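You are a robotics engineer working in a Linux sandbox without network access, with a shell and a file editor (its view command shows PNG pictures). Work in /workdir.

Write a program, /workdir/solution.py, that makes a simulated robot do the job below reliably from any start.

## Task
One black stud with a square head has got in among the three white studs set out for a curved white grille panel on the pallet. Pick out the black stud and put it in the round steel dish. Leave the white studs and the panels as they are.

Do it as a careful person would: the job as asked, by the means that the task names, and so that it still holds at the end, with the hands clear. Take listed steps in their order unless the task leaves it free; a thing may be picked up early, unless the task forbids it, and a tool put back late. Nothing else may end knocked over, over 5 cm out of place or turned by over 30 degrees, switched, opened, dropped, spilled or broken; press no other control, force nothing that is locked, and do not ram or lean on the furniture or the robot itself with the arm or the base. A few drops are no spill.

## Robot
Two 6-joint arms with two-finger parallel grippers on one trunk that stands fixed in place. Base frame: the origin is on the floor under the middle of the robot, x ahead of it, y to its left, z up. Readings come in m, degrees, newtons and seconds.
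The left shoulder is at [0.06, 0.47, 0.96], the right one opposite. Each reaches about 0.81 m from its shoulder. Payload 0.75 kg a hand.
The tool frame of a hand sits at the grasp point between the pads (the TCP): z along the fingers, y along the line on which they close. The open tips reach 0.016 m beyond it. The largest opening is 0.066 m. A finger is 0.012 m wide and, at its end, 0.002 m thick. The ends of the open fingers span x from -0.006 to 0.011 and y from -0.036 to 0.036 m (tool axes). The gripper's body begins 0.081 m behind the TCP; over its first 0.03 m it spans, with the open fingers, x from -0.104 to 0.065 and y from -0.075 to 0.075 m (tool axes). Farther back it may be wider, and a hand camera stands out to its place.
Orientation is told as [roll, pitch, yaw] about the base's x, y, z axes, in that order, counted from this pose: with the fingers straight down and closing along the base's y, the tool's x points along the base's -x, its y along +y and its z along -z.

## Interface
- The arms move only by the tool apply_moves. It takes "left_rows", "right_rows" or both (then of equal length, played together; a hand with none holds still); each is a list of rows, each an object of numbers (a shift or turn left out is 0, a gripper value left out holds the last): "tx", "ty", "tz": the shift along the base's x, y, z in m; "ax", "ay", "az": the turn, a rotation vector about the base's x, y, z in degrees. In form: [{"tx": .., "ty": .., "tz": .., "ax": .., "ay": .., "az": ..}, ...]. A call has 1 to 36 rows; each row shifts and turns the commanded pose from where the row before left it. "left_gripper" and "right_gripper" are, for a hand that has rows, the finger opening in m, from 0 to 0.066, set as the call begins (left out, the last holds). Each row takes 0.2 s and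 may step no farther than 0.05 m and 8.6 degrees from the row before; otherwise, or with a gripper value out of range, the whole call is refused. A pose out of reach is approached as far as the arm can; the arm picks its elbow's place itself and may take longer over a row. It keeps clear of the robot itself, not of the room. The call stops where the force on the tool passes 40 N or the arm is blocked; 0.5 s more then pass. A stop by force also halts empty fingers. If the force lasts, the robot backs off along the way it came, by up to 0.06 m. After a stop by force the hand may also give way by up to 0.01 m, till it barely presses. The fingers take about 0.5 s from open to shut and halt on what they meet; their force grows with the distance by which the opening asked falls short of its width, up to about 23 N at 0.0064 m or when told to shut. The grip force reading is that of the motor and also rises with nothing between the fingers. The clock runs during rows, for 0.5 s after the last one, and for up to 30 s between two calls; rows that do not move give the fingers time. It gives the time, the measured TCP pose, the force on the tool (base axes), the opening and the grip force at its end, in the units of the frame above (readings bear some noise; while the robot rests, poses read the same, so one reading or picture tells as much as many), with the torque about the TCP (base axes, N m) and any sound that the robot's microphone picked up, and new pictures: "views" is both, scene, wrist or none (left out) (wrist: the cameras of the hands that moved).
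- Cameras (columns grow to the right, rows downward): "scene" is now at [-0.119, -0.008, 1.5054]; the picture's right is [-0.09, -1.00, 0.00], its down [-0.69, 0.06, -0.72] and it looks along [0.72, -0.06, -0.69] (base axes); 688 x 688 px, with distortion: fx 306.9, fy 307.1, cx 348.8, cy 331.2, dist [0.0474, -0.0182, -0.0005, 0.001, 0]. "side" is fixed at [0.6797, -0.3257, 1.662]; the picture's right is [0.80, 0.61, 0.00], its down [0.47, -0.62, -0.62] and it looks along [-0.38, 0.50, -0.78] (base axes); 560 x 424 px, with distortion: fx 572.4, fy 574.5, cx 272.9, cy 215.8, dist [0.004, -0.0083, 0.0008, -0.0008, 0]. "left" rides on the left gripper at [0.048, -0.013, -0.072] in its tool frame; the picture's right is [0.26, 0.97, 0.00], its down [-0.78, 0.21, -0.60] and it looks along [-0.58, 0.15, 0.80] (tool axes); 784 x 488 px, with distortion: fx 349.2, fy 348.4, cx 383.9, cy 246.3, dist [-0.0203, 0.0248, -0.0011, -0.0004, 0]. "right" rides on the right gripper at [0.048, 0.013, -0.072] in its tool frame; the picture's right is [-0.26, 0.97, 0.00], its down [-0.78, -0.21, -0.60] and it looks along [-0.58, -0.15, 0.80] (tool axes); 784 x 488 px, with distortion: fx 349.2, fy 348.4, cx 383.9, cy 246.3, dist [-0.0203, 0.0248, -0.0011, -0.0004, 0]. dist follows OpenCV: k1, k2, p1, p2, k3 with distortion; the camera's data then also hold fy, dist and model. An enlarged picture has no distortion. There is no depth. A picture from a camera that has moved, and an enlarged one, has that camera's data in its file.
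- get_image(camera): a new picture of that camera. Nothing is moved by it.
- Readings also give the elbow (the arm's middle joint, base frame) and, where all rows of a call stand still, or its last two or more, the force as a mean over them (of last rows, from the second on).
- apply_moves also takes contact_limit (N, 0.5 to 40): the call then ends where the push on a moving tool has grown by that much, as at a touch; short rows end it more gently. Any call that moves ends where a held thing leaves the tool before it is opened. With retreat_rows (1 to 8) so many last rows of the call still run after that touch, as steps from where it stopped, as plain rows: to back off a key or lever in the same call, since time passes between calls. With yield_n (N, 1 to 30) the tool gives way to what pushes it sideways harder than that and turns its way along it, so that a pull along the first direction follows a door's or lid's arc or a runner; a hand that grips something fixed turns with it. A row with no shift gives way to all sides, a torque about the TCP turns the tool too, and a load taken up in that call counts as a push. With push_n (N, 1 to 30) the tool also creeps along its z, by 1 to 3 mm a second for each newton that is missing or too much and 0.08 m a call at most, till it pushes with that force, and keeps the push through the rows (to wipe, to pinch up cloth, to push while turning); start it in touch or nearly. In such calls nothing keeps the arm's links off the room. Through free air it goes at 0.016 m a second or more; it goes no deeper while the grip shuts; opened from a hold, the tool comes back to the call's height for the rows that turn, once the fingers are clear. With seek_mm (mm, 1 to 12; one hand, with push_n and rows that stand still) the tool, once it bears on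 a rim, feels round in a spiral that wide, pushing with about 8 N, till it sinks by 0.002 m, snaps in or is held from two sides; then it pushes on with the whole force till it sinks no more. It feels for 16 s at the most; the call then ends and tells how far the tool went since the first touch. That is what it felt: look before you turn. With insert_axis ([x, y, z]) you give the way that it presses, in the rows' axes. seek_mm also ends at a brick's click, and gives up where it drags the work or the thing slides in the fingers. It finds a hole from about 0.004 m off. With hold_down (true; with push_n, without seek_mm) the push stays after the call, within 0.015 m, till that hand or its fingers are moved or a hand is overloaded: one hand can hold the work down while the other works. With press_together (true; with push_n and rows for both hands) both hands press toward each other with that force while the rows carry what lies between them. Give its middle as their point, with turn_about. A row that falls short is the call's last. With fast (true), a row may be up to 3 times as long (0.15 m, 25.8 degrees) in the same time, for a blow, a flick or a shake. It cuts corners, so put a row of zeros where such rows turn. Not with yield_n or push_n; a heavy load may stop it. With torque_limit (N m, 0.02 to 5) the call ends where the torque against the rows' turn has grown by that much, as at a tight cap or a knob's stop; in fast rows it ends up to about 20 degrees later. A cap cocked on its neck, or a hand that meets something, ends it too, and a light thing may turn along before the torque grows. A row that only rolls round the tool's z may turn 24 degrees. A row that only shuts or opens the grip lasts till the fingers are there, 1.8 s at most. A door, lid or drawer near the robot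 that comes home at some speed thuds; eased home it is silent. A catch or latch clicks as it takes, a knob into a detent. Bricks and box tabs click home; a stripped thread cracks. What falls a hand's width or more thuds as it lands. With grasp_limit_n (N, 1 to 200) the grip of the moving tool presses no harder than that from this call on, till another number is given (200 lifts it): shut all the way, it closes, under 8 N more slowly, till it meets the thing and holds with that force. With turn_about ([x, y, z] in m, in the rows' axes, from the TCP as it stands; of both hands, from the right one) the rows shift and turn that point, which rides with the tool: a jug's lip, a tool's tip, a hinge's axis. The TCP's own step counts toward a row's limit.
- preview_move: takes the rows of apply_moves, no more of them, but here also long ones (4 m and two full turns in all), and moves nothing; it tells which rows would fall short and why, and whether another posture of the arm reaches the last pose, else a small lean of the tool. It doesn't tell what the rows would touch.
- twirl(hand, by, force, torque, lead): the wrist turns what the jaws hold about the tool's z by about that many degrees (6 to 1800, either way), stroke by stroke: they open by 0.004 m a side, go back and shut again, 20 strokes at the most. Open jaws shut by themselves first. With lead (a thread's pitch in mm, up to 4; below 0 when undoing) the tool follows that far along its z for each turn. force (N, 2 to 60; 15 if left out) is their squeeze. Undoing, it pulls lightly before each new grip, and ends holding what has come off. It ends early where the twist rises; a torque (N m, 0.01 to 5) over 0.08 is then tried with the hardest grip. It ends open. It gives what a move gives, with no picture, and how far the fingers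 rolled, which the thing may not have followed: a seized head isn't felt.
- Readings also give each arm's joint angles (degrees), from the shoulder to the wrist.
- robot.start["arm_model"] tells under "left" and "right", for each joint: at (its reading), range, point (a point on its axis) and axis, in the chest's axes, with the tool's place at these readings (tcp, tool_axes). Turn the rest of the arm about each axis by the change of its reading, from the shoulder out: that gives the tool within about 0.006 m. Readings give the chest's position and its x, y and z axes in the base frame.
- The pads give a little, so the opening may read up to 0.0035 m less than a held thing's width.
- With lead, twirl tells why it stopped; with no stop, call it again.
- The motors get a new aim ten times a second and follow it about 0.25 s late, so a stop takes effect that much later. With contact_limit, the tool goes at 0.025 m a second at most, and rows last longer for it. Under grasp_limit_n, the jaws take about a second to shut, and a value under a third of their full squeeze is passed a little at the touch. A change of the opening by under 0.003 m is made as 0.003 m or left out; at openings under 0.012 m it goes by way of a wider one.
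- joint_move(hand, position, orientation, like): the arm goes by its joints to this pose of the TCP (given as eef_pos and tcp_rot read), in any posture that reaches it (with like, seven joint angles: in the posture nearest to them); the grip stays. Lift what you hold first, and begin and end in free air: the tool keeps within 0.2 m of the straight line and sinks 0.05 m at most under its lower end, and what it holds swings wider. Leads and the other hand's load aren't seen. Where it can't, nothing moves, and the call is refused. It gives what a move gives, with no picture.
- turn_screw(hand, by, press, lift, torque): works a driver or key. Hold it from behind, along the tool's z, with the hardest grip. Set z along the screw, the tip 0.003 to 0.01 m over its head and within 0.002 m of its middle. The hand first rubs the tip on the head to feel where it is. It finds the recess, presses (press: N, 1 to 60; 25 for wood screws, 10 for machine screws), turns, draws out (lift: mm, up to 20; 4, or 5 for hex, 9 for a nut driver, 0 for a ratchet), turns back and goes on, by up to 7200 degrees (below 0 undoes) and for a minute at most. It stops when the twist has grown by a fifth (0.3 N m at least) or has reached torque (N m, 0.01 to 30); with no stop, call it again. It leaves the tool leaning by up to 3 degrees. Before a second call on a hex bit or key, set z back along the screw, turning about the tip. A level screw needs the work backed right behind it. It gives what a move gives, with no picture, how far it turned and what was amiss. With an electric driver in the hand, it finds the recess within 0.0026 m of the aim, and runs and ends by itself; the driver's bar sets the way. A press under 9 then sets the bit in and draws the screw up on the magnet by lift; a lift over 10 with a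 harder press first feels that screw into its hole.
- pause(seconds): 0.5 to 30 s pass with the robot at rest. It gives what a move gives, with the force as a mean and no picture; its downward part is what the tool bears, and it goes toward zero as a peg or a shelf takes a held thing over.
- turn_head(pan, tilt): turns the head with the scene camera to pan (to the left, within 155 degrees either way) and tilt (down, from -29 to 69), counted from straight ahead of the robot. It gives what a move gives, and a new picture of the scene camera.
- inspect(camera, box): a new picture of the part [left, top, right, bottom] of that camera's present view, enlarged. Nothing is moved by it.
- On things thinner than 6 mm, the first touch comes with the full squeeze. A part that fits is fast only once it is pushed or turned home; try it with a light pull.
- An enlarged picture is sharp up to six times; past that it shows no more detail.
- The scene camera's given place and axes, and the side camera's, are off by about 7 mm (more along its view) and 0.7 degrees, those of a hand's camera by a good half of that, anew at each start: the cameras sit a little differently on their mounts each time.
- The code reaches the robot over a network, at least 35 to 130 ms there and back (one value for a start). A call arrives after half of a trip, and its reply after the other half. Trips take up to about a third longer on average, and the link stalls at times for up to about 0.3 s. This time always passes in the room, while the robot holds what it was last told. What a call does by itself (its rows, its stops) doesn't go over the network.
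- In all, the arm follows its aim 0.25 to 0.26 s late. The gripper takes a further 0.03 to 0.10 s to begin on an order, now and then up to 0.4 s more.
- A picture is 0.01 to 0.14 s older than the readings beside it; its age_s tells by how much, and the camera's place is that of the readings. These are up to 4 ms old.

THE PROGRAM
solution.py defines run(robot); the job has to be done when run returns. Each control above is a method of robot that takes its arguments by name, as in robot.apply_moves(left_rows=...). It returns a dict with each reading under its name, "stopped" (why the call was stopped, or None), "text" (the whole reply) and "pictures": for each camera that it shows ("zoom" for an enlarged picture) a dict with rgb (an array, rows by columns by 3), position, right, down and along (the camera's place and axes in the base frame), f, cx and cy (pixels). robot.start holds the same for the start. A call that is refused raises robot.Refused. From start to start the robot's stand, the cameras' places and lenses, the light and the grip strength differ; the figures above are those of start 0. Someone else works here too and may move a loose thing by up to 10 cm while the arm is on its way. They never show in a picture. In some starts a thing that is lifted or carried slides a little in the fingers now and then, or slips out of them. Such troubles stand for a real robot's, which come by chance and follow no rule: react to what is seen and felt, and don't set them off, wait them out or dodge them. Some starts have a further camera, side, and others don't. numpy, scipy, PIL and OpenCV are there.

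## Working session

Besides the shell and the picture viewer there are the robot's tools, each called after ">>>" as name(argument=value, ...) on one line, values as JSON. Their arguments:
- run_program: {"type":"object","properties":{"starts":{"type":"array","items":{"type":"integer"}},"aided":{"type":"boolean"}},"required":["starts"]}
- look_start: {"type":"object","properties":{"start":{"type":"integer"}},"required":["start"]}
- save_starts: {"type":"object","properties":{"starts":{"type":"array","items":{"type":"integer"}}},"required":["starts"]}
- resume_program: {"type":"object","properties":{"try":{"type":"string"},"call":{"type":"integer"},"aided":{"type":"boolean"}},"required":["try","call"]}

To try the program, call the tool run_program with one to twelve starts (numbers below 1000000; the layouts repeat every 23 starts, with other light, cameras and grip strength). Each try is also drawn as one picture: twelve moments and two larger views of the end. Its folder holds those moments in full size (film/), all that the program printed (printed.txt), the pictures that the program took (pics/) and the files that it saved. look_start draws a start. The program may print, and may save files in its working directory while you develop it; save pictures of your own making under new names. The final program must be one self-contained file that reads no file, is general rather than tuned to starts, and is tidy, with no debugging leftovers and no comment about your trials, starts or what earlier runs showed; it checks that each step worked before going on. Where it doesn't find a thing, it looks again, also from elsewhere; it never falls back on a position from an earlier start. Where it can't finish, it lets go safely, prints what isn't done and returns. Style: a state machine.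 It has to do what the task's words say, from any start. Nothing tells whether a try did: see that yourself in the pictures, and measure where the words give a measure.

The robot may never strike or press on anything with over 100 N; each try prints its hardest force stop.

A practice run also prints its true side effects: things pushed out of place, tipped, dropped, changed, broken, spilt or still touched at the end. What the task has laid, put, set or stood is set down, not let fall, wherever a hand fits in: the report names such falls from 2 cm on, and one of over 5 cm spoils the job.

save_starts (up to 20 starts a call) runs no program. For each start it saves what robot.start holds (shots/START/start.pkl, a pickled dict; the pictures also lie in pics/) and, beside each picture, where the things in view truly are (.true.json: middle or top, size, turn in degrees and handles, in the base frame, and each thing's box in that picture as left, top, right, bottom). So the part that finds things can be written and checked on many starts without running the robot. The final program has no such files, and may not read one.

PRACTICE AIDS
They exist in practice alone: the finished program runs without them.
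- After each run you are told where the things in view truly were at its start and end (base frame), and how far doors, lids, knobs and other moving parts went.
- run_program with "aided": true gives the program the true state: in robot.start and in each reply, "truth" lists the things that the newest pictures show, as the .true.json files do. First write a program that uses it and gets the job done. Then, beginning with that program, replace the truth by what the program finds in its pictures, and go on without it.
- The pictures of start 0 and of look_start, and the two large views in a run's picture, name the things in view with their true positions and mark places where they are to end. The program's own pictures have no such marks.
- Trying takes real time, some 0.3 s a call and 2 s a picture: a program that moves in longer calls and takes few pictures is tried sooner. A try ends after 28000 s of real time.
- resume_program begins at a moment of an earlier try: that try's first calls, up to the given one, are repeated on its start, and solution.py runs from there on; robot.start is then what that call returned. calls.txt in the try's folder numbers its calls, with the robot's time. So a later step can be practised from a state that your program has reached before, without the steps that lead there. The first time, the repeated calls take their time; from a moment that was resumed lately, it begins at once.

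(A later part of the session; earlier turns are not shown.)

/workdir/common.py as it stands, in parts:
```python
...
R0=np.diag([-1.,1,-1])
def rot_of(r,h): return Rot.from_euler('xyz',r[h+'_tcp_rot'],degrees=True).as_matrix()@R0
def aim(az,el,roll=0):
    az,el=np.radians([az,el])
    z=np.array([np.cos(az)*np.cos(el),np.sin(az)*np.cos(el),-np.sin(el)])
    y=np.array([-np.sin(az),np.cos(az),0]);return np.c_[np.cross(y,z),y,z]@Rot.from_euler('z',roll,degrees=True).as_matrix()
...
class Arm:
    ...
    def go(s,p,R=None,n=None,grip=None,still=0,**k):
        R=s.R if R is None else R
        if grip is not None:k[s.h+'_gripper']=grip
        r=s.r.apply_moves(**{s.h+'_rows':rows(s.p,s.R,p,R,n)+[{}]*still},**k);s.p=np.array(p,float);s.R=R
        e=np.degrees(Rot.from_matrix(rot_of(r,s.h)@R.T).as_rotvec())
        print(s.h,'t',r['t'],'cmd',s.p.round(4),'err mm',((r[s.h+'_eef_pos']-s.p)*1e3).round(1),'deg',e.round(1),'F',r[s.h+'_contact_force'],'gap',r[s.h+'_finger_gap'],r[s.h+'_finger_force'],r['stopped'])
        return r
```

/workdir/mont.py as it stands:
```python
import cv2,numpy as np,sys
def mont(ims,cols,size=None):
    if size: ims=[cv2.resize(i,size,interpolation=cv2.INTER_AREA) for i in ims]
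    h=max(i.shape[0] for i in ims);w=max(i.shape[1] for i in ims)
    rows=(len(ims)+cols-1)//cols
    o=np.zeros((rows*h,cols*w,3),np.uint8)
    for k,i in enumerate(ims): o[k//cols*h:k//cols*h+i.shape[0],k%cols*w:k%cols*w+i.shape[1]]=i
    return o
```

View /workdir/m1.png

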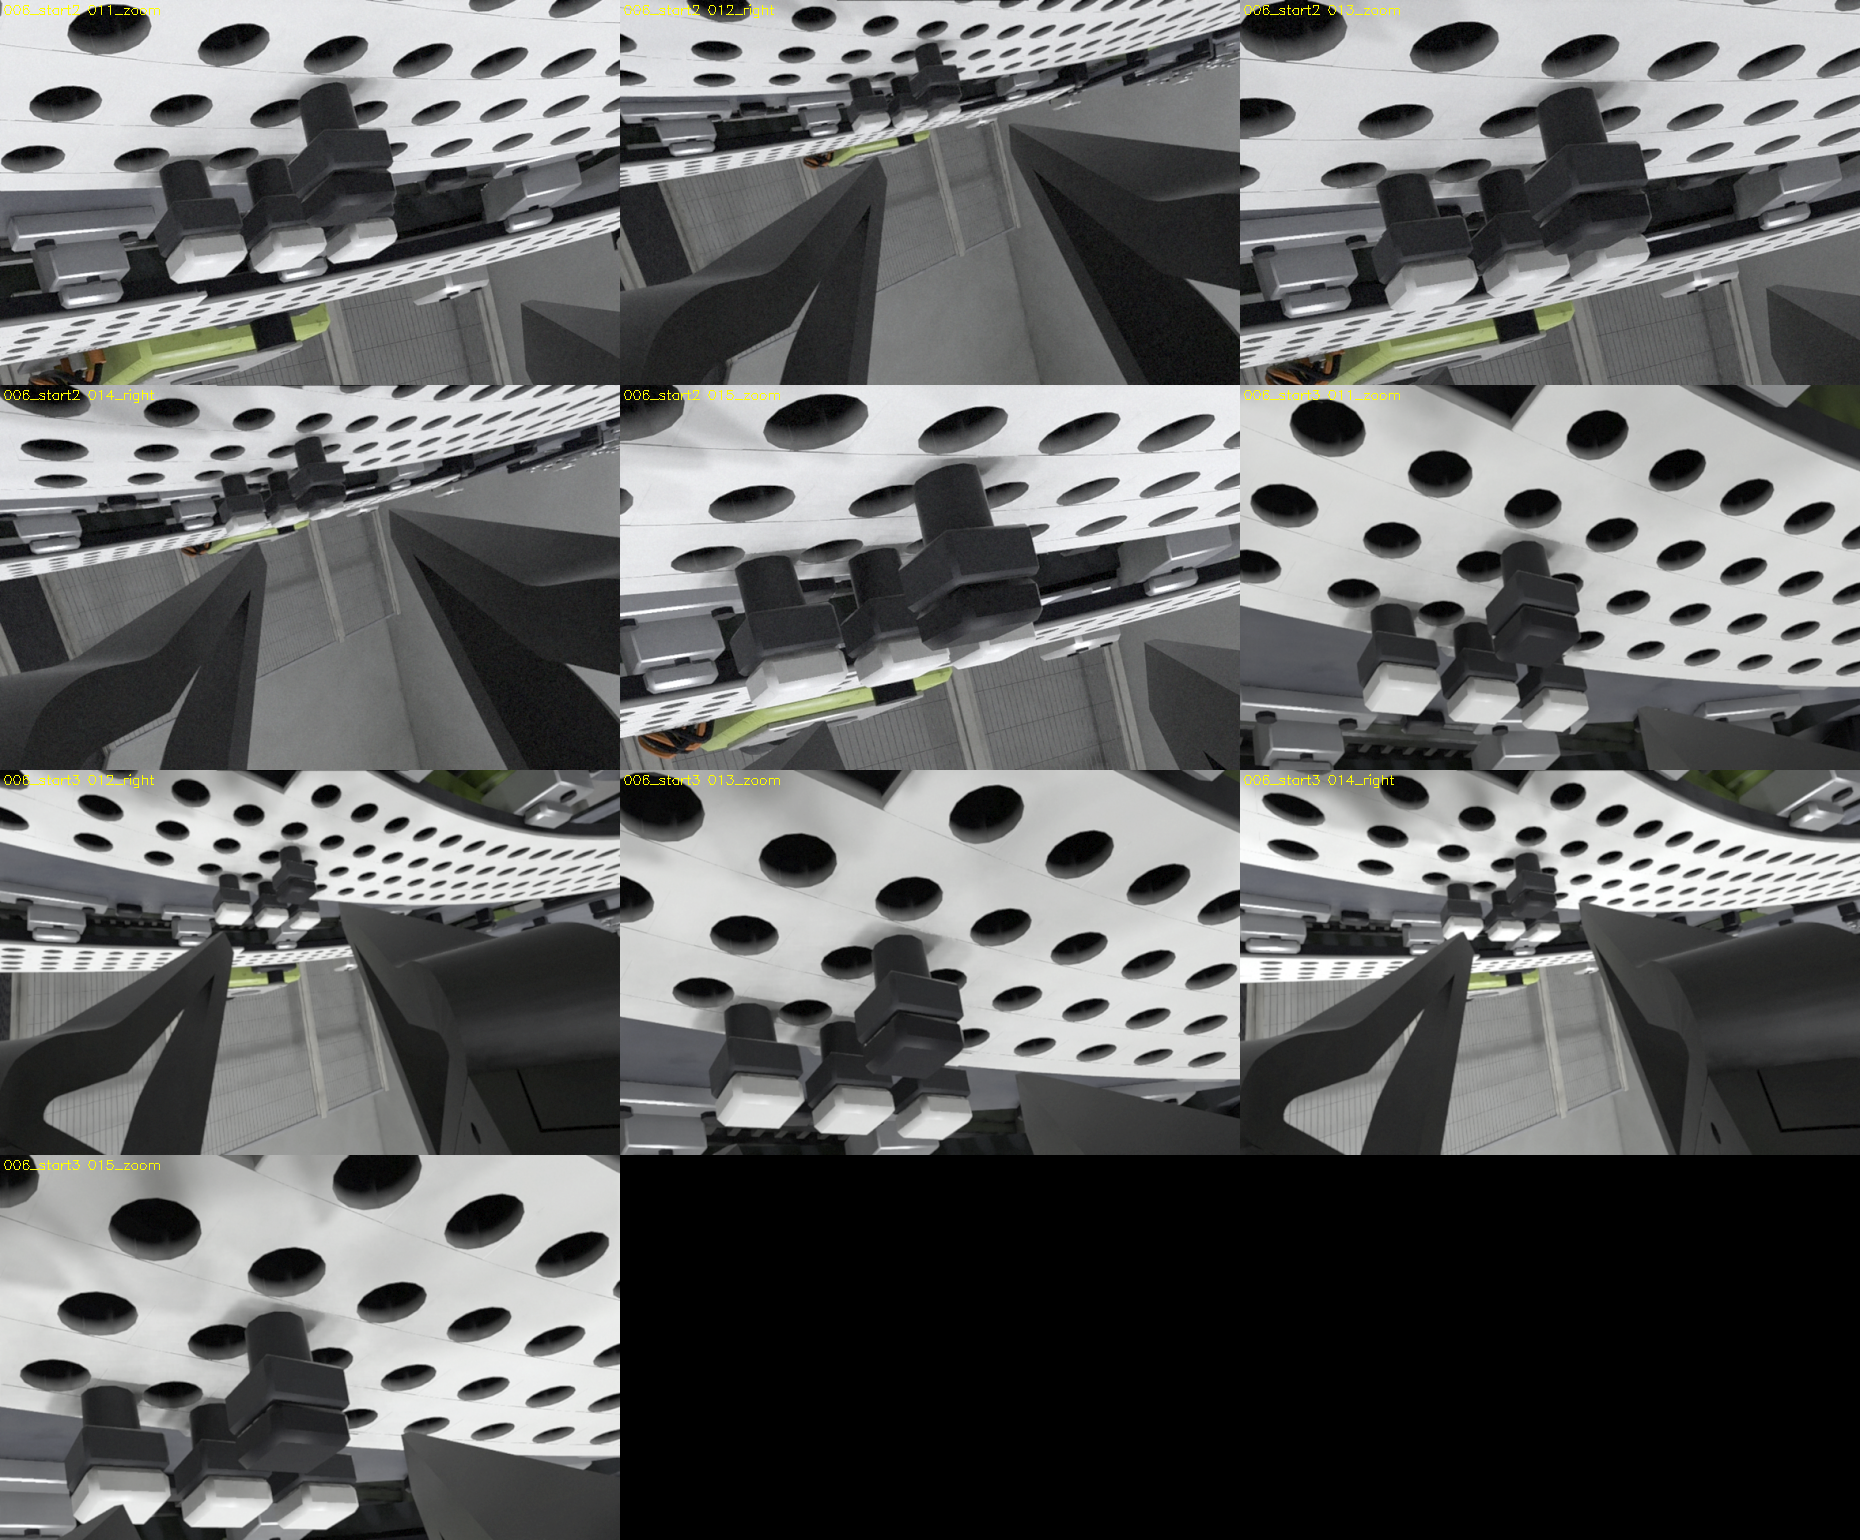

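```bash
cd /workdir; cat > per.py <<'E'
import numpy as np, cv2, pickle
from scipy.spatial.transform import Rotation as Rot
from scipy.optimize import least_squares, minimize
from scipy import ndimage
class View:
    def __init__(s,p):
        s.K=np.array([[p['f'],0,p['cx']],[0,p.get('fy',p['f']),p['cy']],[0,0,1]])
        rgb=np.ascontiguousarray(p['rgb'])
        if 'dist' in p: rgb=cv2.undistort(rgb,s.K,np.array(p['dist'],float))
        s.rgb=rgb;s.gray=cv2.GaussianBlur(rgb.astype(np.float32).mean(2),(0,0),.7)
        s.o=np.array(p['position'],float);s.R=Rot.from_matrix(np.c_[p['right'],p['down'],p['along']]).as_matrix()
    def px(s,X):
        c=(np.asarray(X)-s.o)@s.R@s.K.T;return c[...,:2]/np.maximum(c[...,2:],1e-4)
    def rays(s,uv):
        uv=np.asarray(uv,float);return np.concatenate([uv,np.ones_like(uv[...,:1])],-1)@np.linalg.inv(s.K).T@s.R.T
    def onplane(s,uv,z):
        d=s.rays(uv);return s.o+d*((z-s.o[2])/np.minimum(d[...,2:],-1e-3))
def holes(v,n=24):
    g=v.gray;white=np.percentile(g,97)
    m=(g>.68*white).astype(np.uint8)
    cs,hi=cv2.findContours(m,cv2.RETR_CCOMP,cv2.CHAIN_APPROX_NONE);out=[]
    t=np.linspace(0,2*np.pi,n,endpoint=False)
    for c,h in zip(cs,hi[0]):
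        if h[3]<0 or len(c)<30: continue
        (x,y),(a,b),an=cv2.fitEllipse(c)
        if min(a,b)<7: continue
        an=np.radians(an);U=np.array([[np.cos(an),-np.sin(an)],[np.sin(an),np.cos(an)]])
        r=np.linalg.norm((c[:,0]-[x,y])@U/[a/2,b/2],axis=1)
        if np.abs(r-1).max()>.08+2/min(a,b): continue
        P=np.c_[a/2*np.cos(t),b/2*np.sin(t)]@U.T+[x,y];N=np.c_[b*np.cos(t),a*np.sin(t)]@U.T;N/=np.linalg.norm(N,axis=1)[:,None]
        k=np.arange(-2.5,2.51,.25);S=P[:,None]+N[:,None]*k[:,None]
        pr=ndimage.map_coordinates(g,[S[...,1],S[...,0]],order=1,mode='nearest');d=np.maximum(np.gradient(pr,axis=1),0)**4+1e-9
        out.append(P+N*((d*k).sum(1)/d.sum(1))[:,None])
    return np.array(out)
def circ(P):
    c=P.mean(1,keepdims=True);Q=P-c
    A=np.concatenate([2*Q,np.ones_like(Q[...,:1])],-1);b=(Q**2).sum(-1)
    x=np.linalg.solve(A.transpose(0,2,1)@A+1e-15*np.eye(3),(A.transpose(0,2,1)@b[...,None]))[...,0]
    return c[:,0]+x[:,:2],np.sqrt(x[:,2]+(x[:,:2]**2).sum(1))
E
cat > a2.py <<'E'
from per import *
np.set_printoptions(suppress=True,linewidth=200)
from mont import mont
ims=[]
for st in (2,3,4,5):
    log=pickle.load(open(f'runs/006_start{st}/log.pkl','rb'))
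    for n,r in log[1:3]:
        v=View(r['pictures']['zoom']);H=holes(v);c,rad=circ(v.onplane(H,.96)[...,:2])
        D=np.linalg.norm(c[:,None]-c,axis=2);D.sort(1)
        print(st,n,v.K[0,0],len(H),np.percentile(rad,[10,50,90]).round(5),np.percentile(D[:,1],[10,50,90]).round(4),np.percentile(D[:,3],[10,50,90]).round(4))
        im=v.rgb[...,::-1].copy()
        for h in H: cv2.polylines(im,[(h*16).astype(np.int32)],True,(0,0,255),1,cv2.LINE_AA,4)
        if st in(2,4):ims.append(im)
cv2.imwrite('m1.png',mont(ims,2))
E
python3 a2.py
```

```text
2 z2 724.9 26 [0.00643 0.00684 0.00687] [0.025  0.0253 0.0307] [0.0257 0.0357 0.0524]
2 z6 2143.2 83 [0.00678 0.00711 0.00718] [0.0247 0.0252 0.0253] [0.0253 0.0266 0.0363]
3 z2 671.7 25 [0.00654 0.0068  0.00684] [0.025  0.0254 0.0257] [0.0258 0.0357 0.0375]
3 z6 1984.5 84 [0.00682 0.00714 0.00721] [0.0248 0.0253 0.0254] [0.0254 0.0268 0.0366]
4 z2 689.6 10 [0.00672 0.00697 0.01258] [0.0252 0.0261 0.1227] [0.0361 0.0547 0.1752]
4 z6 2037.3 85 [0.00691 0.00725 0.00732] [0.0251 0.0259 0.0262] [0.0259 0.027  0.0368]Traceback (most recent call last):
  File "/workdir/a2.py", line 10, in <module>
    print(st,n,v.K[0,0],len(H),np.percentile(rad,[10,50,90]).round(5),np.percentile(D[:,1],[10,50,90]).round(4),np.percentile(D[:,3],[10,50,90]).round(4))
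                                                                                    ~^^^^^
IndexError: index 1 is out of bounds for axis 1 with size 1
```

View /workdir/m1.png

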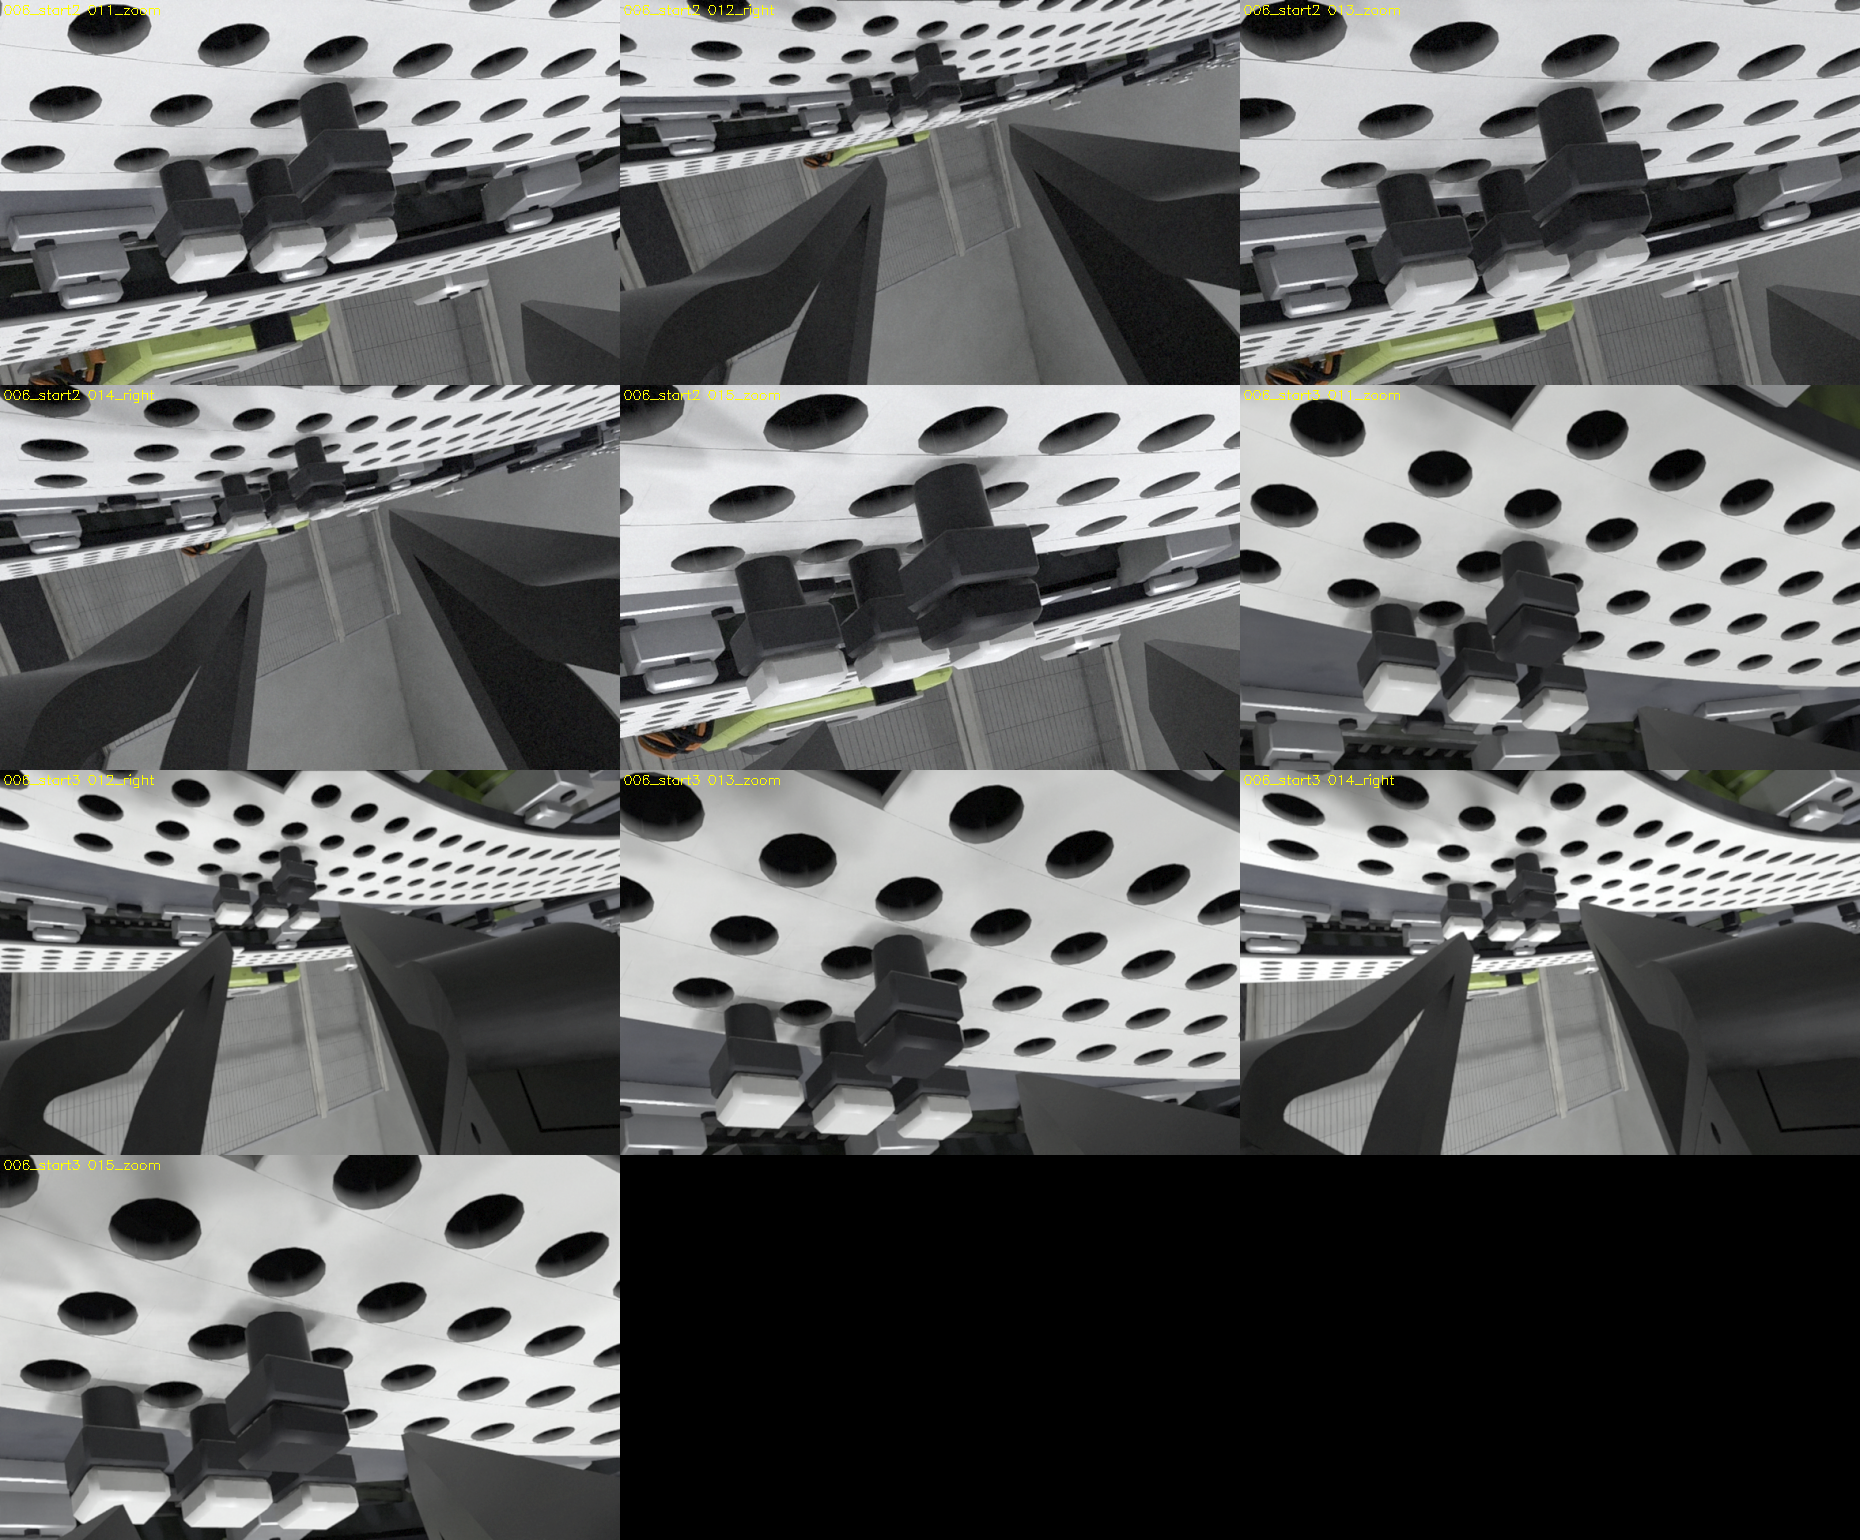

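```bash
cd /workdir; cat >> per.py <<'E'
RH=.0072
def level(v,H):
    "true tilt and height of the camera over the plane"
    D=v.rays(H);size=np.sqrt([cv2.contourArea(h.astype(np.float32)) for h in H])
    def res(x,keep):
        d=D[keep]@Rot.from_rotvec([x[0],x[1],0]).as_matrix().T
        P=d[...,:2]*x[2]/np.maximum(-d[...,2:],1e-2);c=P.mean(1,keepdims=True)
        c=circ(P)[0][:,None]
        return (np.linalg.norm(P-c,axis=2)/RH-1)*size[keep,None]/2
    keep=np.ones(len(H),bool);x=[0,0,v.o[2]-.96]
    for it in range(3):
        x=least_squares(lambda x:res(x,keep).ravel(),x,loss='cauchy',f_scale=.5,x_scale=[.01,.01,.001]).x
        e=np.sqrt((res(x,np.ones(len(H),bool))**2).mean(1));keep=e<max(.8,np.median(e)*1.5)
    return x,keep,np.median(e)
E
cat > a2.py <<'E'
from per import *
np.set_printoptions(suppress=True,linewidth=200)
from mont import mont
from common import rot_of
ims=[]
for st in (2,3,4,5):
    log=pickle.load(open(f'runs/006_start{st}/log.pkl','rb'))
    for n,r in log[1:]:
        v=View(list(r['pictures'].values())[0]);H=holes(v)
        im=v.rgb[...,::-1].copy()
        for h in H: cv2.polylines(im,[(h*16).astype(np.int32)],True,(0,0,255),1,cv2.LINE_AA,4)
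        if n[0]=='z':
            if st in(5,):ims.append(im)
            continue
        if len(H)<3: print(st,n,len(H));continue
        x,keep,e=level(v,H)
        print(st,n.ljust(7),len(H),keep.sum(),'tilt',np.degrees(x[:2]).round(2),'h',round(x[2]*1e3,1),'plane z',round(v.o[2]-x[2],4),'e',round(e,2),end=' | ' if n[-1]!='z' else '\n')
cv2.imwrite('m1.png',mont(ims,2))
E
python3 a2.py
```

```text
2 right   15 15 tilt [2.13 0.06] h 102.0 plane z 0.9593 e 0.13 | 2 rightz  30 30 tilt [ 1.74 -0.19] h 98.9 plane z 0.9624 e 0.23
2 right   20 20 tilt [ 1.89 -0.04] h 71.0 plane z 0.9604 e 0.18 | 2 rightz  19 19 tilt [ 1.68 -0.05] h 69.9 plane z 0.9615 e 0.36
2 right   17 17 tilt [1.85 0.04] h 55.1 plane z 0.9601 e 0.22 | 2 rightz  10 10 tilt [ 1.63 -0.06] h 54.2 plane z 0.961 e 0.42
2 right   15 15 tilt [1.72 0.03] h 44.7 plane z 0.9601 e 0.23 | 2 rightz  7 7 tilt [1.69 0.26] h 44.2 plane z 0.9606 e 0.46
2 right   12 12 tilt [1.85 0.34] h 34.4 plane z 0.9593 e 0.3 | 2 rightz  9 9 tilt [1.6  0.34] h 33.4 plane z 0.9603 e 0.57
2 left    24 24 tilt [-1.62  0.4 ] h 97.4 plane z 0.9625 e 0.15 | 2 leftz   28 28 tilt [-1.33  0.13] h 93.9 plane z 0.966 e 0.3
2 left    23 23 tilt [-1.41  0.65] h 68.3 plane z 0.9621 e 0.21 | 2 leftz   17 14 tilt [-1.27  0.57] h 65.8 plane z 0.9646 e 0.32
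2 left    19 19 tilt [-1.36  0.82] h 50.8 plane z 0.9624 e 0.3 | 2 leftz   14 11 tilt [-1.24  0.57] h 48.7 plane z 0.9645 e 0.44
2 left    14 14 tilt [-1.13  0.98] h 41.5 plane z 0.9615 e 0.33 | 2 leftz   11 10 tilt [-0.73  0.72] h 41.4 plane z 0.9616 e 0.55
2 left    15 15 tilt [-1.28  0.86] h 30.2 plane z 0.9624 e 0.36 | 2 leftz   13 13 tilt [-0.97  0.97] h 30.5 plane z 0.9621 e 0.71
3 right   42 42 tilt [-1.39 -1.05] h 155.9 plane z 0.9591 e 0.14 | 3 rightz  35 31 tilt [-2.51 -1.21] h 150.1 plane z 0.9649 e 0.21
3 right   38 38 tilt [-1.61 -0.58] h 115.6 plane z 0.9601 e 0.17 | 3 rightz  21 17 tilt [-2.54 -0.56] h 112.8 plane z 0.9629 e 0.21
3 right   33 33 tilt [-1.85 -0.48] h 93.2 plane z 0.9604 e 0.19 | 3 rightz  18 15 tilt [-2.55 -0.65] h 90.4 plane z 0.9632 e 0.22
3 right   27 27 tilt [-2.04 -0.46] h 77.8 plane z 0.9609 e 0.21 | 3 rightz  11 9 tilt [-2.64 -0.65] h 75.5 plane z 0.9632 e 0.3
3 right   20 20 tilt [-2.   -0.33] h 72.5 plane z 0.9601 e 0.22 | 3 rightz  9 9 tilt [-2.59  0.43] h 73.7 plane z 0.9589 e 0.59
3 left    35 35 tilt [-2.29 -1.7 ] h 155.3 plane z 0.9549 e 0.12 | 3 leftz   59 59 tilt [-1.71 -1.52] h 152.4 plane z 0.9578 e 0.19
3 left    32 32 tilt [-2.06 -1.25] h 117.9 plane z 0.9548 e 0.13 | 3 leftz   28 28 tilt [-1.71 -1.45] h 115.3 plane z 0.9574 e 0.26
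3 left    28 28 tilt [-1.92 -1.17] h 94.5 plane z 0.955 e 0.14 | 3 leftz   22 22 tilt [-1.74 -1.3 ] h 92.5 plane z 0.957 e 0.28
3 left    26 26 tilt [-2.02 -1.14] h 81.2 plane z 0.955 e 0.16 | 3 leftz   16 16 tilt [-1.75 -1.26] h 79.5 plane z 0.9568 e 0.32
3 left    23 23 tilt [-1.78 -0.88] h 73.2 plane z 0.9543 e 0.16 | 3 leftz   10 10 tilt [-1.65 -1.07] h 71.4 plane z 0.9561 e 0.32
4 right   25 25 tilt [-0.24  1.17] h 76.9 plane z 0.9612 e 0.14 | 4 rightz  26 26 tilt [-0.56  1.54] h 76.0 plane z 0.9618 e 0.28
4 right   22 22 tilt [-0.22  1.5 ] h 59.4 plane z 0.9608 e 0.19 | 4 rightz  22 22 tilt [-0.45  1.63] h 58.6 plane z 0.9616 e 0.34
4 right   19 19 tilt [-0.37  1.71] h 51.6 plane z 0.96 e 0.21 | 4 rightz  16 16 tilt [-0.46  1.94] h 51.2 plane z 0.9604 e 0.43
4 right   16 16 tilt [-0.31  1.87] h 47.7 plane z 0.9596 e 0.2 | 4 rightz  16 16 tilt [-0.43  2.06] h 47.4 plane z 0.9599 e 0.45
4 right   12 12 tilt [-0.44  1.97] h 31.6 plane z 0.9595 e 0.27 | 4 rightz  15 15 tilt [-0.39  2.34] h 31.9 plane z 0.9592 e 0.58
4 left    35 35 tilt [ 0.   -0.31] h 141.2 plane z 0.9577 e 0.12 | 4 leftz   62 62 tilt [ 0.43 -0.42] h 137.1 plane z 0.9618 e 0.21
4 left    33 33 tilt [0.17 0.02] h 103.5 plane z 0.9576 e 0.16 | 4 leftz   21 20 tilt [ 0.45 -0.19] h 100.2 plane z 0.9609 e 0.3
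4 left    26 26 tilt [ 0.3  -0.03] h 82.4 plane z 0.9588 e 0.19 | 4 leftz   12 12 tilt [0.5 0.1] h 81.2 plane z 0.96 e 0.29
4 left    22 22 tilt [ 0.42 -0.02] h 69.0 plane z 0.9588 e 0.19 | 4 leftz   9 9 tilt [0.59 0.16] h 68.2 plane z 0.9596 e 0.35
4 left    16 16 tilt [ 0.48 -0.05] h 61.4 plane z 0.9587 e 0.2 | 4 leftz   5 5 tilt [0.61 0.18] h 60.6 plane z 0.9595 e 0.36
5 right   10 10 tilt [ 5.51 -0.51] h 109.1 plane z 0.9529 e 0.1 | 5 rightz  30 29 tilt [ 4.84 -0.83] h 105.5 plane z 0.9566 e 0.26
5 right   14 14 tilt [ 5.14 -0.48] h 78.8 plane z 0.9536 e 0.18 | 5 rightz  17 17 tilt [ 4.81 -0.82] h 76.0 plane z 0.9564 e 0.34
5 right   14 14 tilt [ 5.02 -0.49] h 63.0 plane z 0.9541 e 0.18 | 5 rightz  8 8 tilt [ 4.8  -0.59] h 61.6 plane z 0.9555 e 0.38
5 right   15 15 tilt [ 4.94 -0.51] h 52.7 plane z 0.9541 e 0.19 | 5 rightz  7 7 tilt [ 4.75 -0.42] h 52.2 plane z 0.9547 e 0.39
5 right   17 17 tilt [ 5.05 -0.29] h 41.1 plane z 0.9532 e 0.28 | 5 rightz  11 11 tilt [ 4.69 -0.37] h 39.9 plane z 0.9544 e 0.46
5 left    20 20 tilt [-0.81 -0.44] h 103.0 plane z 0.9576 e 0.13 | 5 leftz   33 33 tilt [-0.57 -0.76] h 99.5 plane z 0.9612 e 0.28
5 left    23 23 tilt [-0.72 -0.38] h 73.9 plane z 0.9589 e 0.18 | 5 leftz   18 18 tilt [-0.56 -0.51] h 72.4 plane z 0.9604 e 0.34
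5 left    21 21 tilt [-0.61 -0.43] h 57.0 plane z 0.9591 e 0.2 | 5 leftz   10 10 tilt [-0.53 -0.3 ] h 56.4 plane z 0.9597 e 0.37
5 left    16 16 tilt [-0.6  -0.38] h 47.0 plane z 0.959 e 0.2 | 5 leftz   8 8 tilt [-0.61 -0.24] h 46.3 plane z 0.9597 e 0.44
5 left    14 14 tilt [-0.53  0.06] h 34.5 plane z 0.9571 e 0.37 | 5 leftz   11 10 tilt [-0.07 -0.13] h 34.8 plane z 0.9568 e 0.54
```

View /workdir/m1.png

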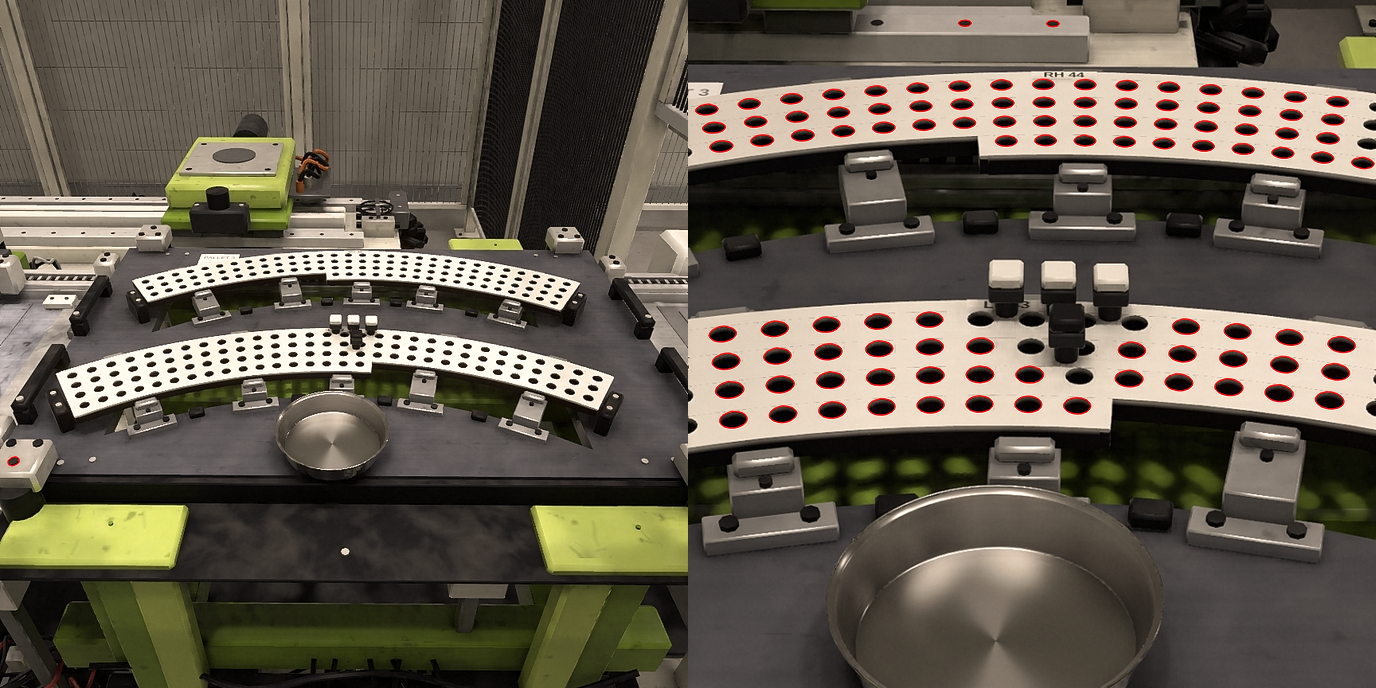

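```bash
cd /workdir; cat >> per.py <<'E'
def levelled(v):
    H=holes(v);x,keep,e=level(v,H);v.R=Rot.from_rotvec([x[0],x[1],0]).as_matrix()@v.R
    return v.o[2]-x[2]
def parts(d):
    rs,h1,b,h2,c,h3,ch=d
    t=np.linspace(0,2*np.pi,16,endpoint=False)
    ring=lambda r,z:np.c_[r*np.cos(t),r*np.sin(t),z+0*t]
    sq=lambda a,z:np.array([[sx*p,sy*q,z] for sx in(-1,1) for sy in(-1,1) for p,q in((a,a-ch),(a-ch,a))])
    return [np.r_[ring(rs,0),ring(rs,h1+.002)],np.r_[sq(b,h1),sq(b,h2)],np.r_[sq(c,h2),sq(c,h3-.002),sq(c-.0015,h3)]]
def hulls(v,P,R,t): return [cv2.convexHull(v.px(p@R.T+t).astype(np.float32))[:,0].astype(float) for p in P]
def sdist(Hs,pts):
    ds=[];ns=[]
    for h in Hs:
        e=np.roll(h,-1,0)-h;n=np.c_[e[:,1],-e[:,0]]/(np.linalg.norm(e,axis=1)[:,None]+1e-9)
        d=pts@n.T-(h*n).sum(1);k=d.argmax(1);ds.append(d.max(1));ns.append(n[k])
    k=np.argmin(ds,0);i=np.arange(len(pts));return np.array(ds)[k,i],np.array(ns)[k,i]
def edges(v):
    g=v.gray;white=np.percentile(g,97)
    gx=cv2.Sobel(g,cv2.CV_32F,1,0)/8;gy=cv2.Sobel(g,cv2.CV_32F,0,1)/8
    E=cv2.Canny((gx*8/white*200).astype(np.int16),(gy*8/white*200).astype(np.int16),100,160,L2gradient=True)
    y,x=np.nonzero(E);n=np.c_[gx[y,x],gy[y,x]];n/=np.linalg.norm(n,axis=1)[:,None];p=np.c_[x,y].astype(float)
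    m=np.hypot(gx,gy);a,b,c=[ndimage.map_coordinates(m,(p+k*n).T[::-1],order=1,mode='nearest') for k in(-1,0,1)]
    p+=n*np.clip(.5*(a-c)/np.minimum(a-2*b+c,-1e-6),-1,1)[:,None]
    return p,n
Rz=lambda a:Rot.from_euler('z',a).as_matrix()
def coarse(v,z,c,w):
    g=np.arange(-w,w,.0015);C=np.stack(np.meshgrid(c[0]+g,c[1]+g,[z]),-1).reshape(-1,3)
    f=C-v.o;f[:,2]=0;f/=np.linalg.norm(f,axis=1)[:,None];l=np.cross([0,0,1],f)
    def samp(L):
        L=np.array(L)*1e-3;X=C[:,None]+f[:,None]*L[:,:1]+l[:,None]*L[:,1:2]+np.array([0,0,1])*L[:,2:]
        u=v.px(X);return np.clip(ndimage.map_coordinates(v.gray,[u[...,1],u[...,0]],order=1,cval=100)/np.percentile(v.gray,97),.15,.6)
    ins=samp([(-4,0,0)]+[(0,y,z) for y in(-4,0,4) for z in(1,4,8)]+[(0,y,z) for y in(-8,-4,0,4,8) for z in(15,19,23,26)])
    out=samp([(-8*np.cos(a),8*np.sin(a),0) for a in np.linspace(-1.5,1.5,7)]+[(0,y,z) for y in(-7.5,7.5) for z in(2,4)])
    s=out.mean(1)-3*ins.mean(1)+.3;return C[s.argmax()],s.max()
E
cat > a3.py <<'E'
from per import *
np.set_printoptions(suppress=True,linewidth=200)
from mont import mont
ims=[];ds=[]
for st in (2,3,4,5):
    log=pickle.load(open(f'runs/006_start{st}/log.pkl','rb'));S=log[0][1]['truth'][0]['centre']
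    for i,(n,r) in enumerate(log[3:]):
        if n[-1]!='z' or i%10 not in (3,7):continue
        v=View(r['pictures']['zoom']);z=levelled(v);c,s=coarse(v,z,S,.025)
        p,nn=edges(v);x=np.r_[c[:2],0,.0057,.012,.0095,.021,.0087,.029,.001];x0=x.copy()
        def sd(x,pts): return sdist(hulls(v,parts(x[3:]),Rz(x[2]),[x[0],x[1],z]),pts)
        for w in (14,9,5,3,2):
            d,N=sd(x,p);k=(np.abs(d)<w)&((N*nn).sum(1)>.9)
            x=least_squares(lambda x:np.r_[sd(x,p[k])[0],(x-x0)[3:]*500],x,loss='cauchy',f_scale=w/4,x_scale=[1,1,100]+[1]*7,diff_step=None,jac=lambda x:np.array([(np.r_[sd(x+e,p[k])[0],(x+e-x0)[3:]*500]-np.r_[sd(x,p[k])[0],(x-x0)[3:]*500])/e.sum() for e in np.diag([2e-5,2e-5,2e-3]+[2e-5]*7)]).T,max_nfev=15).x
        print(st,n,round(s,2),((c[:2]-S[:2])*1e3).round(1),((x[:2]-S[:2])*1e3).round(1),np.degrees(x[2]).round(1),(x[3:]*1e3).round(2),k.sum());ds.append(x[3:])
        im=(255*(v.rgb[...,::-1]/255)**.6).astype(np.uint8).copy();Hs=hulls(v,parts(x[3:]),Rz(x[2]),[x[0],x[1],z])
        for h in Hs: cv2.polylines(im,[(h*16).astype(np.int32)],True,(0,0,255),1,cv2.LINE_AA,4)
        u=Hs[1].mean(0).astype(int)
        if i%10==7:ims.append(cv2.getRectSubPix(im,(300,300),(float(u[0]),float(u[1]))))
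print(np.median(ds,0)*1e3)
cv2.imwrite('m1.png',mont(ims,4))
E
python3 a3.py
```

```text
2 rightz 0.32 [-10.    3.5] [-8.4  4.8] 6.0 [ 6.48 12.37  9.26 20.72  8.38 29.37  0.34] 279
2 rightz 0.31 [-10.    3.5] [-8.3  4. ] 5.5 [ 6.57 12.2   8.99 21.    8.73 28.78 -0.  ] 414
2 leftz 0.33 [0.5 3.5] [1.6 3.3] -3.5 [ 6.29 13.28  9.02 21.56  8.05 29.74 -0.  ] 333
2 leftz 0.33 [5.  3.5] [7.6 0.7] -19.1 [ 6.53 11.87 11.4  21.   10.6  30.43  3.98] 280
3 rightz 0.3 [ 6.5 -7. ] [ 9.1 -6.4] 5.1 [ 5.57 11.94 10.09 19.75  7.7  29.86 -0.  ] 211
3 rightz 0.29 [ 6.5 -5.5] [ 8.9 -6. ] -2.5 [ 6.54 12.67  9.42 20.03  8.5  29.36  0.82] 340
3 leftz 0.34 [-5.5  5. ] [-3.5  3.4] 0.5 [ 6.1  11.76  9.25 21.6   8.5  30.39  0.93] 233
3 leftz 0.33 [-5.5  5. ] [-4.7  3.3] -1.2 [ 6.11 12.    9.67 21.12  8.89 30.07  2.02] 235
4 rightz 0.33 [-22.   8.] [-17.1  12.7] 2.2 [ 6.39 11.72 11.75 21.   10.97 31.2   5.4 ] 241
4 rightz 0.32 [-20.5   2. ] [-16.2   7.1] 12.4 [ 6.4  11.8  12.33 21.   10.52 30.08  5.31] 312
4 leftz 0.35 [2.  3.5] [5.9 0.2] -1.3 [ 6.33 12.41  9.12 19.78  8.26 29.61 -0.  ] 291
4 leftz 0.35 [2.  3.5] [3.5 2.2] -10.0 [ 6.34 12.47  9.54 22.12  8.62 30.03 -0.  ] 218
5 rightz 0.32 [-2.5  3.5] [-0.9  4.2] 6.3 [ 6.4  12.32  9.13 20.68  8.28 30.03 -0.02] 279
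5 rightz 0.33 [-1.   3.5] [0.2 3.8] 5.0 [ 6.61 12.2   9.02 20.71  8.11 28.97 -0.  ] 427
5 leftz 0.34 [-1. 11.] [3.4 7.9] 25.2 [ 6.41 11.2   9.65 20.59  8.66 29.31  0.76] 259
5 leftz 0.32 [-1.  12.5] [0.4 9.8] 0.3 [ 6.41 12.77  8.66 21.    8.4  29.02 -0.  ] 382
[ 6.39686472 12.20151138  9.34094934 20.99912907  8.49991195 29.80103558  0.17142027]
```

View /workdir/m1.png

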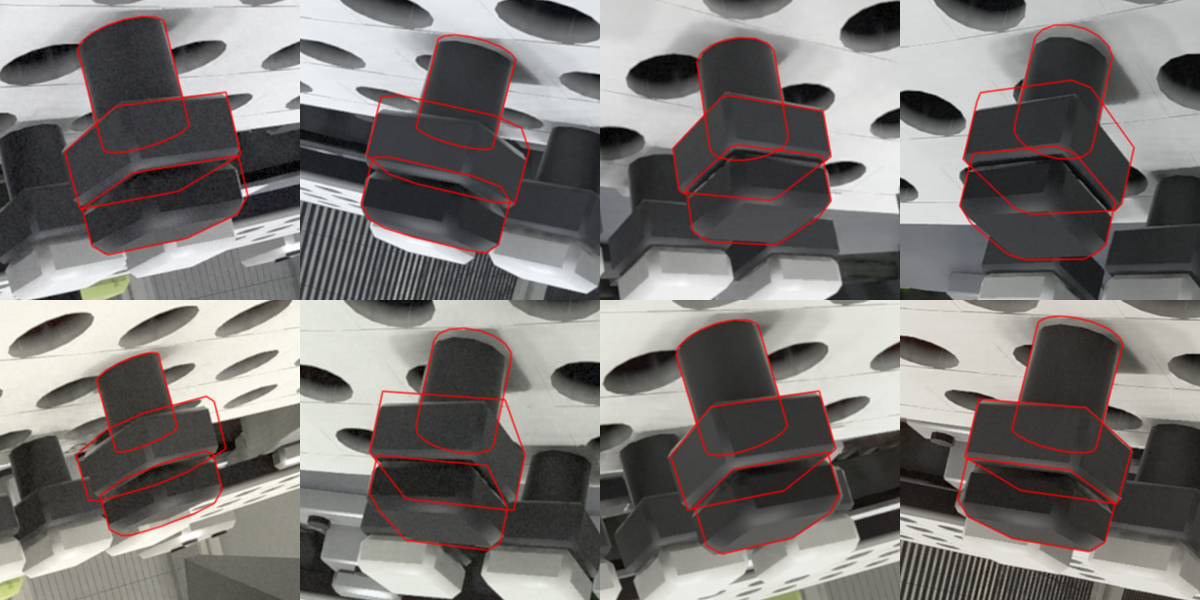

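```bash
cd /workdir; cat common.py > solution.py; cat >> solution.py <<'E'
def run(robot):
    log=[]
    A={h:Arm(robot,h) for h in ('left','right')}
    A['left'].go([.3,.4,1.2],R0);A['right'].go([.3,-.4,1.2],R0)
    for h,sy in (('right',-.47),('left',.47)):
        a=A[h];a.go([.62,sy*.5,1.2],aim(-np.sign(sy)*5,10))
        for g in (.066,.05,.036):
            r=a.go(a.p,grip=g,still=4,views='wrist');log.append((h,r))
    pickle.dump(log,open('log.pkl','wb'))
E
```

```text
(no output)
```

>>> run_program(starts=[3])

```text
start 3: the program ran to its end; ended at 23 s after 10 calls; force stops 0; side effects: none; picture: runs/007_start3/film.png
truly, at the start (base frame, m): grille stud middle [0.613, -0.003, 0.974], turned -90.0 degrees; steel parts dish middle [0.43, 0.03, 0.941], turned -90.0 degrees; left-hand grille panel middle [0.558, 0.029, 0.953], turned -90.0 degrees; grille stud middle [0.651, -0.027, 0.974], turned -90.0 degrees; grille stud middle [0.653, 0.001, 0.974], turned -90.0 degrees; grille stud middle [0.654, 0.029, 0.974], turned -90.0 degrees
truly, at the end (base frame, m): grille stud middle [0.613, -0.003, 0.974], turned -90.0 degrees; steel parts dish middle [0.43, 0.03, 0.941], turned -90.0 degrees; grille stud middle [0.651, -0.027, 0.974], turned -90.0 degrees; grille stud middle [0.654, 0.029, 0.974], turned -90.0 degrees; left-hand grille panel middle [0.558, 0.029, 0.953], turned -90.0 degrees; grille stud middle [0.653, 0.001, 0.974], turned -90.0 degrees; right-hand grille panel middle [0.834, -0.005, 0.953], turned -90.0 degrees
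left t 2.8 cmd [0.3 0.4 1.2] err mm [ 3.6 -1.1 -1.2] deg [-0.2  0.8  0.2] F [7.1, -2.7, 0.9] gap 0.0659 0.1 None
right t 5.5 cmd [ 0.3 -0.4  1.2] err mm [4.4 0.7 0.3] deg [0.3 0.7 0.1] F [6.3, 3.3, 1.6] gap 0.0659 0.0 None
right t 9.1 cmd [ 0.62  -0.235  1.2  ] err mm [-0.4 -2.8 -2.2] deg [-0.3  0.6  0.8] F [-12.7, -7.4, -2.5] gap 0.0659 0.0 None
right t 10.7 cmd [ 0.62  -0.235  1.2  ] err mm [-0.3 -2.7 -1.3] deg [-0.4  0.4  0.8] F [-10.3, -5.8, -1.2] gap 0.0659 0.2 None
right t 12.5 cmd [ 0.62  -0.235  1.2  ] err mm [-0.1 -2.6 -0.8] deg [-0.4  0.3  0.8] F [-10.3, -7.3, -3.8] gap 0.05 0.1 None
right t 14.3 cmd [ 0.62  -0.235  1.2  ] err mm [-0.1 -2.8 -0.1] deg [0.  0.1 0.8] F [-7.5, -4.6, 0.6] gap 0.036 0.1 None
left t 17.8 cmd [0.62  0.235 1.2  ] err mm [-2.   4.7 -4.3] deg [-0.1  0.8 -0.5] F [-14.8, 10.5, -5.6] gap 0.0659 0.0 None
left t 19.4 cmd [0.62  0.235 1.2  ] err mm [-0.8  3.8 -4. ] deg [ 0.2  0.5 -0.7] F [-14.5, 8.8, -3.9] gap 0.0659 0.1 None
left t 21.2 cmd [0.62  0.235 1.2  ] err mm [-0.7  2.9 -3.1] deg [ 0.   0.7 -0.9] F [-15.3, 7.4, -5.5] gap 0.05 0.2 None
left t 23.0 cmd [0.62  0.235 1.2  ] err mm [-0.9  2.5 -2.8] deg [ 0.1  0.6 -0.8] F [-10.5, 9.0, -3.7] gap 0.036 0.1 None
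```

```bash
cd /workdir; cat > a4.py <<'E'
from per import *
from mont import mont
from common import rot_of
log=pickle.load(open('runs/007_start3/log.pkl','rb'));ims=[]
for h,r in log:
    v=View(r['pictures'][h]);T=rot_of(r,h);print(h,((v.o-r[h+'_eef_pos'])@T).round(4),v.K.round(1).tolist())
    if r[h+'_finger_gap']==.05:continue
    im=(255*np.clip(v.rgb[...,::-1]/160,0,1)**.6).astype(np.uint8).copy()
    g=r[h+'_finger_gap']/2
    for s in(-1,1):
        for P in ([0.006,s*g,.016],[-.006,s*g,.016],[0,s*g,0]):
            u=v.px(T@P+r[h+'_eef_pos']);cv2.circle(im,tuple(u.round().astype(int)),2,(0,0,255),-1)
    for x in range(0,784,50):cv2.line(im,(x,0),(x,6 if x%100 else 12),(0,255,255))
    for y in range(0,488,50):cv2.line(im,(0,y),(6 if y%100 else 12,y),(0,255,255))
    ims.append(im)
cv2.imwrite('m1.png',mont(ims,2))
E
python3 a4.py
```

```text
right [ 0.0489  0.0129 -0.0724] [[349.2, 0.0, 383.9], [0.0, 348.4, 246.3], [0.0, 0.0, 1.0]]
right [ 0.0488  0.0129 -0.0725] [[349.2, 0.0, 383.9], [0.0, 348.4, 246.3], [0.0, 0.0, 1.0]]
right [ 0.0487  0.0129 -0.0724] [[349.2, 0.0, 383.9], [0.0, 348.4, 246.3], [0.0, 0.0, 1.0]]
left [ 0.048  -0.0122 -0.0725] [[349.2, 0.0, 383.9], [0.0, 348.4, 246.3], [0.0, 0.0, 1.0]]
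left [ 0.0482 -0.0122 -0.0726] [[349.2, 0.0, 383.9], [0.0, 348.4, 246.3], [0.0, 0.0, 1.0]]
left [ 0.0481 -0.0121 -0.0727] [[349.2, 0.0, 383.9], [0.0, 348.4, 246.3], [0.0, 0.0, 1.0]]
```

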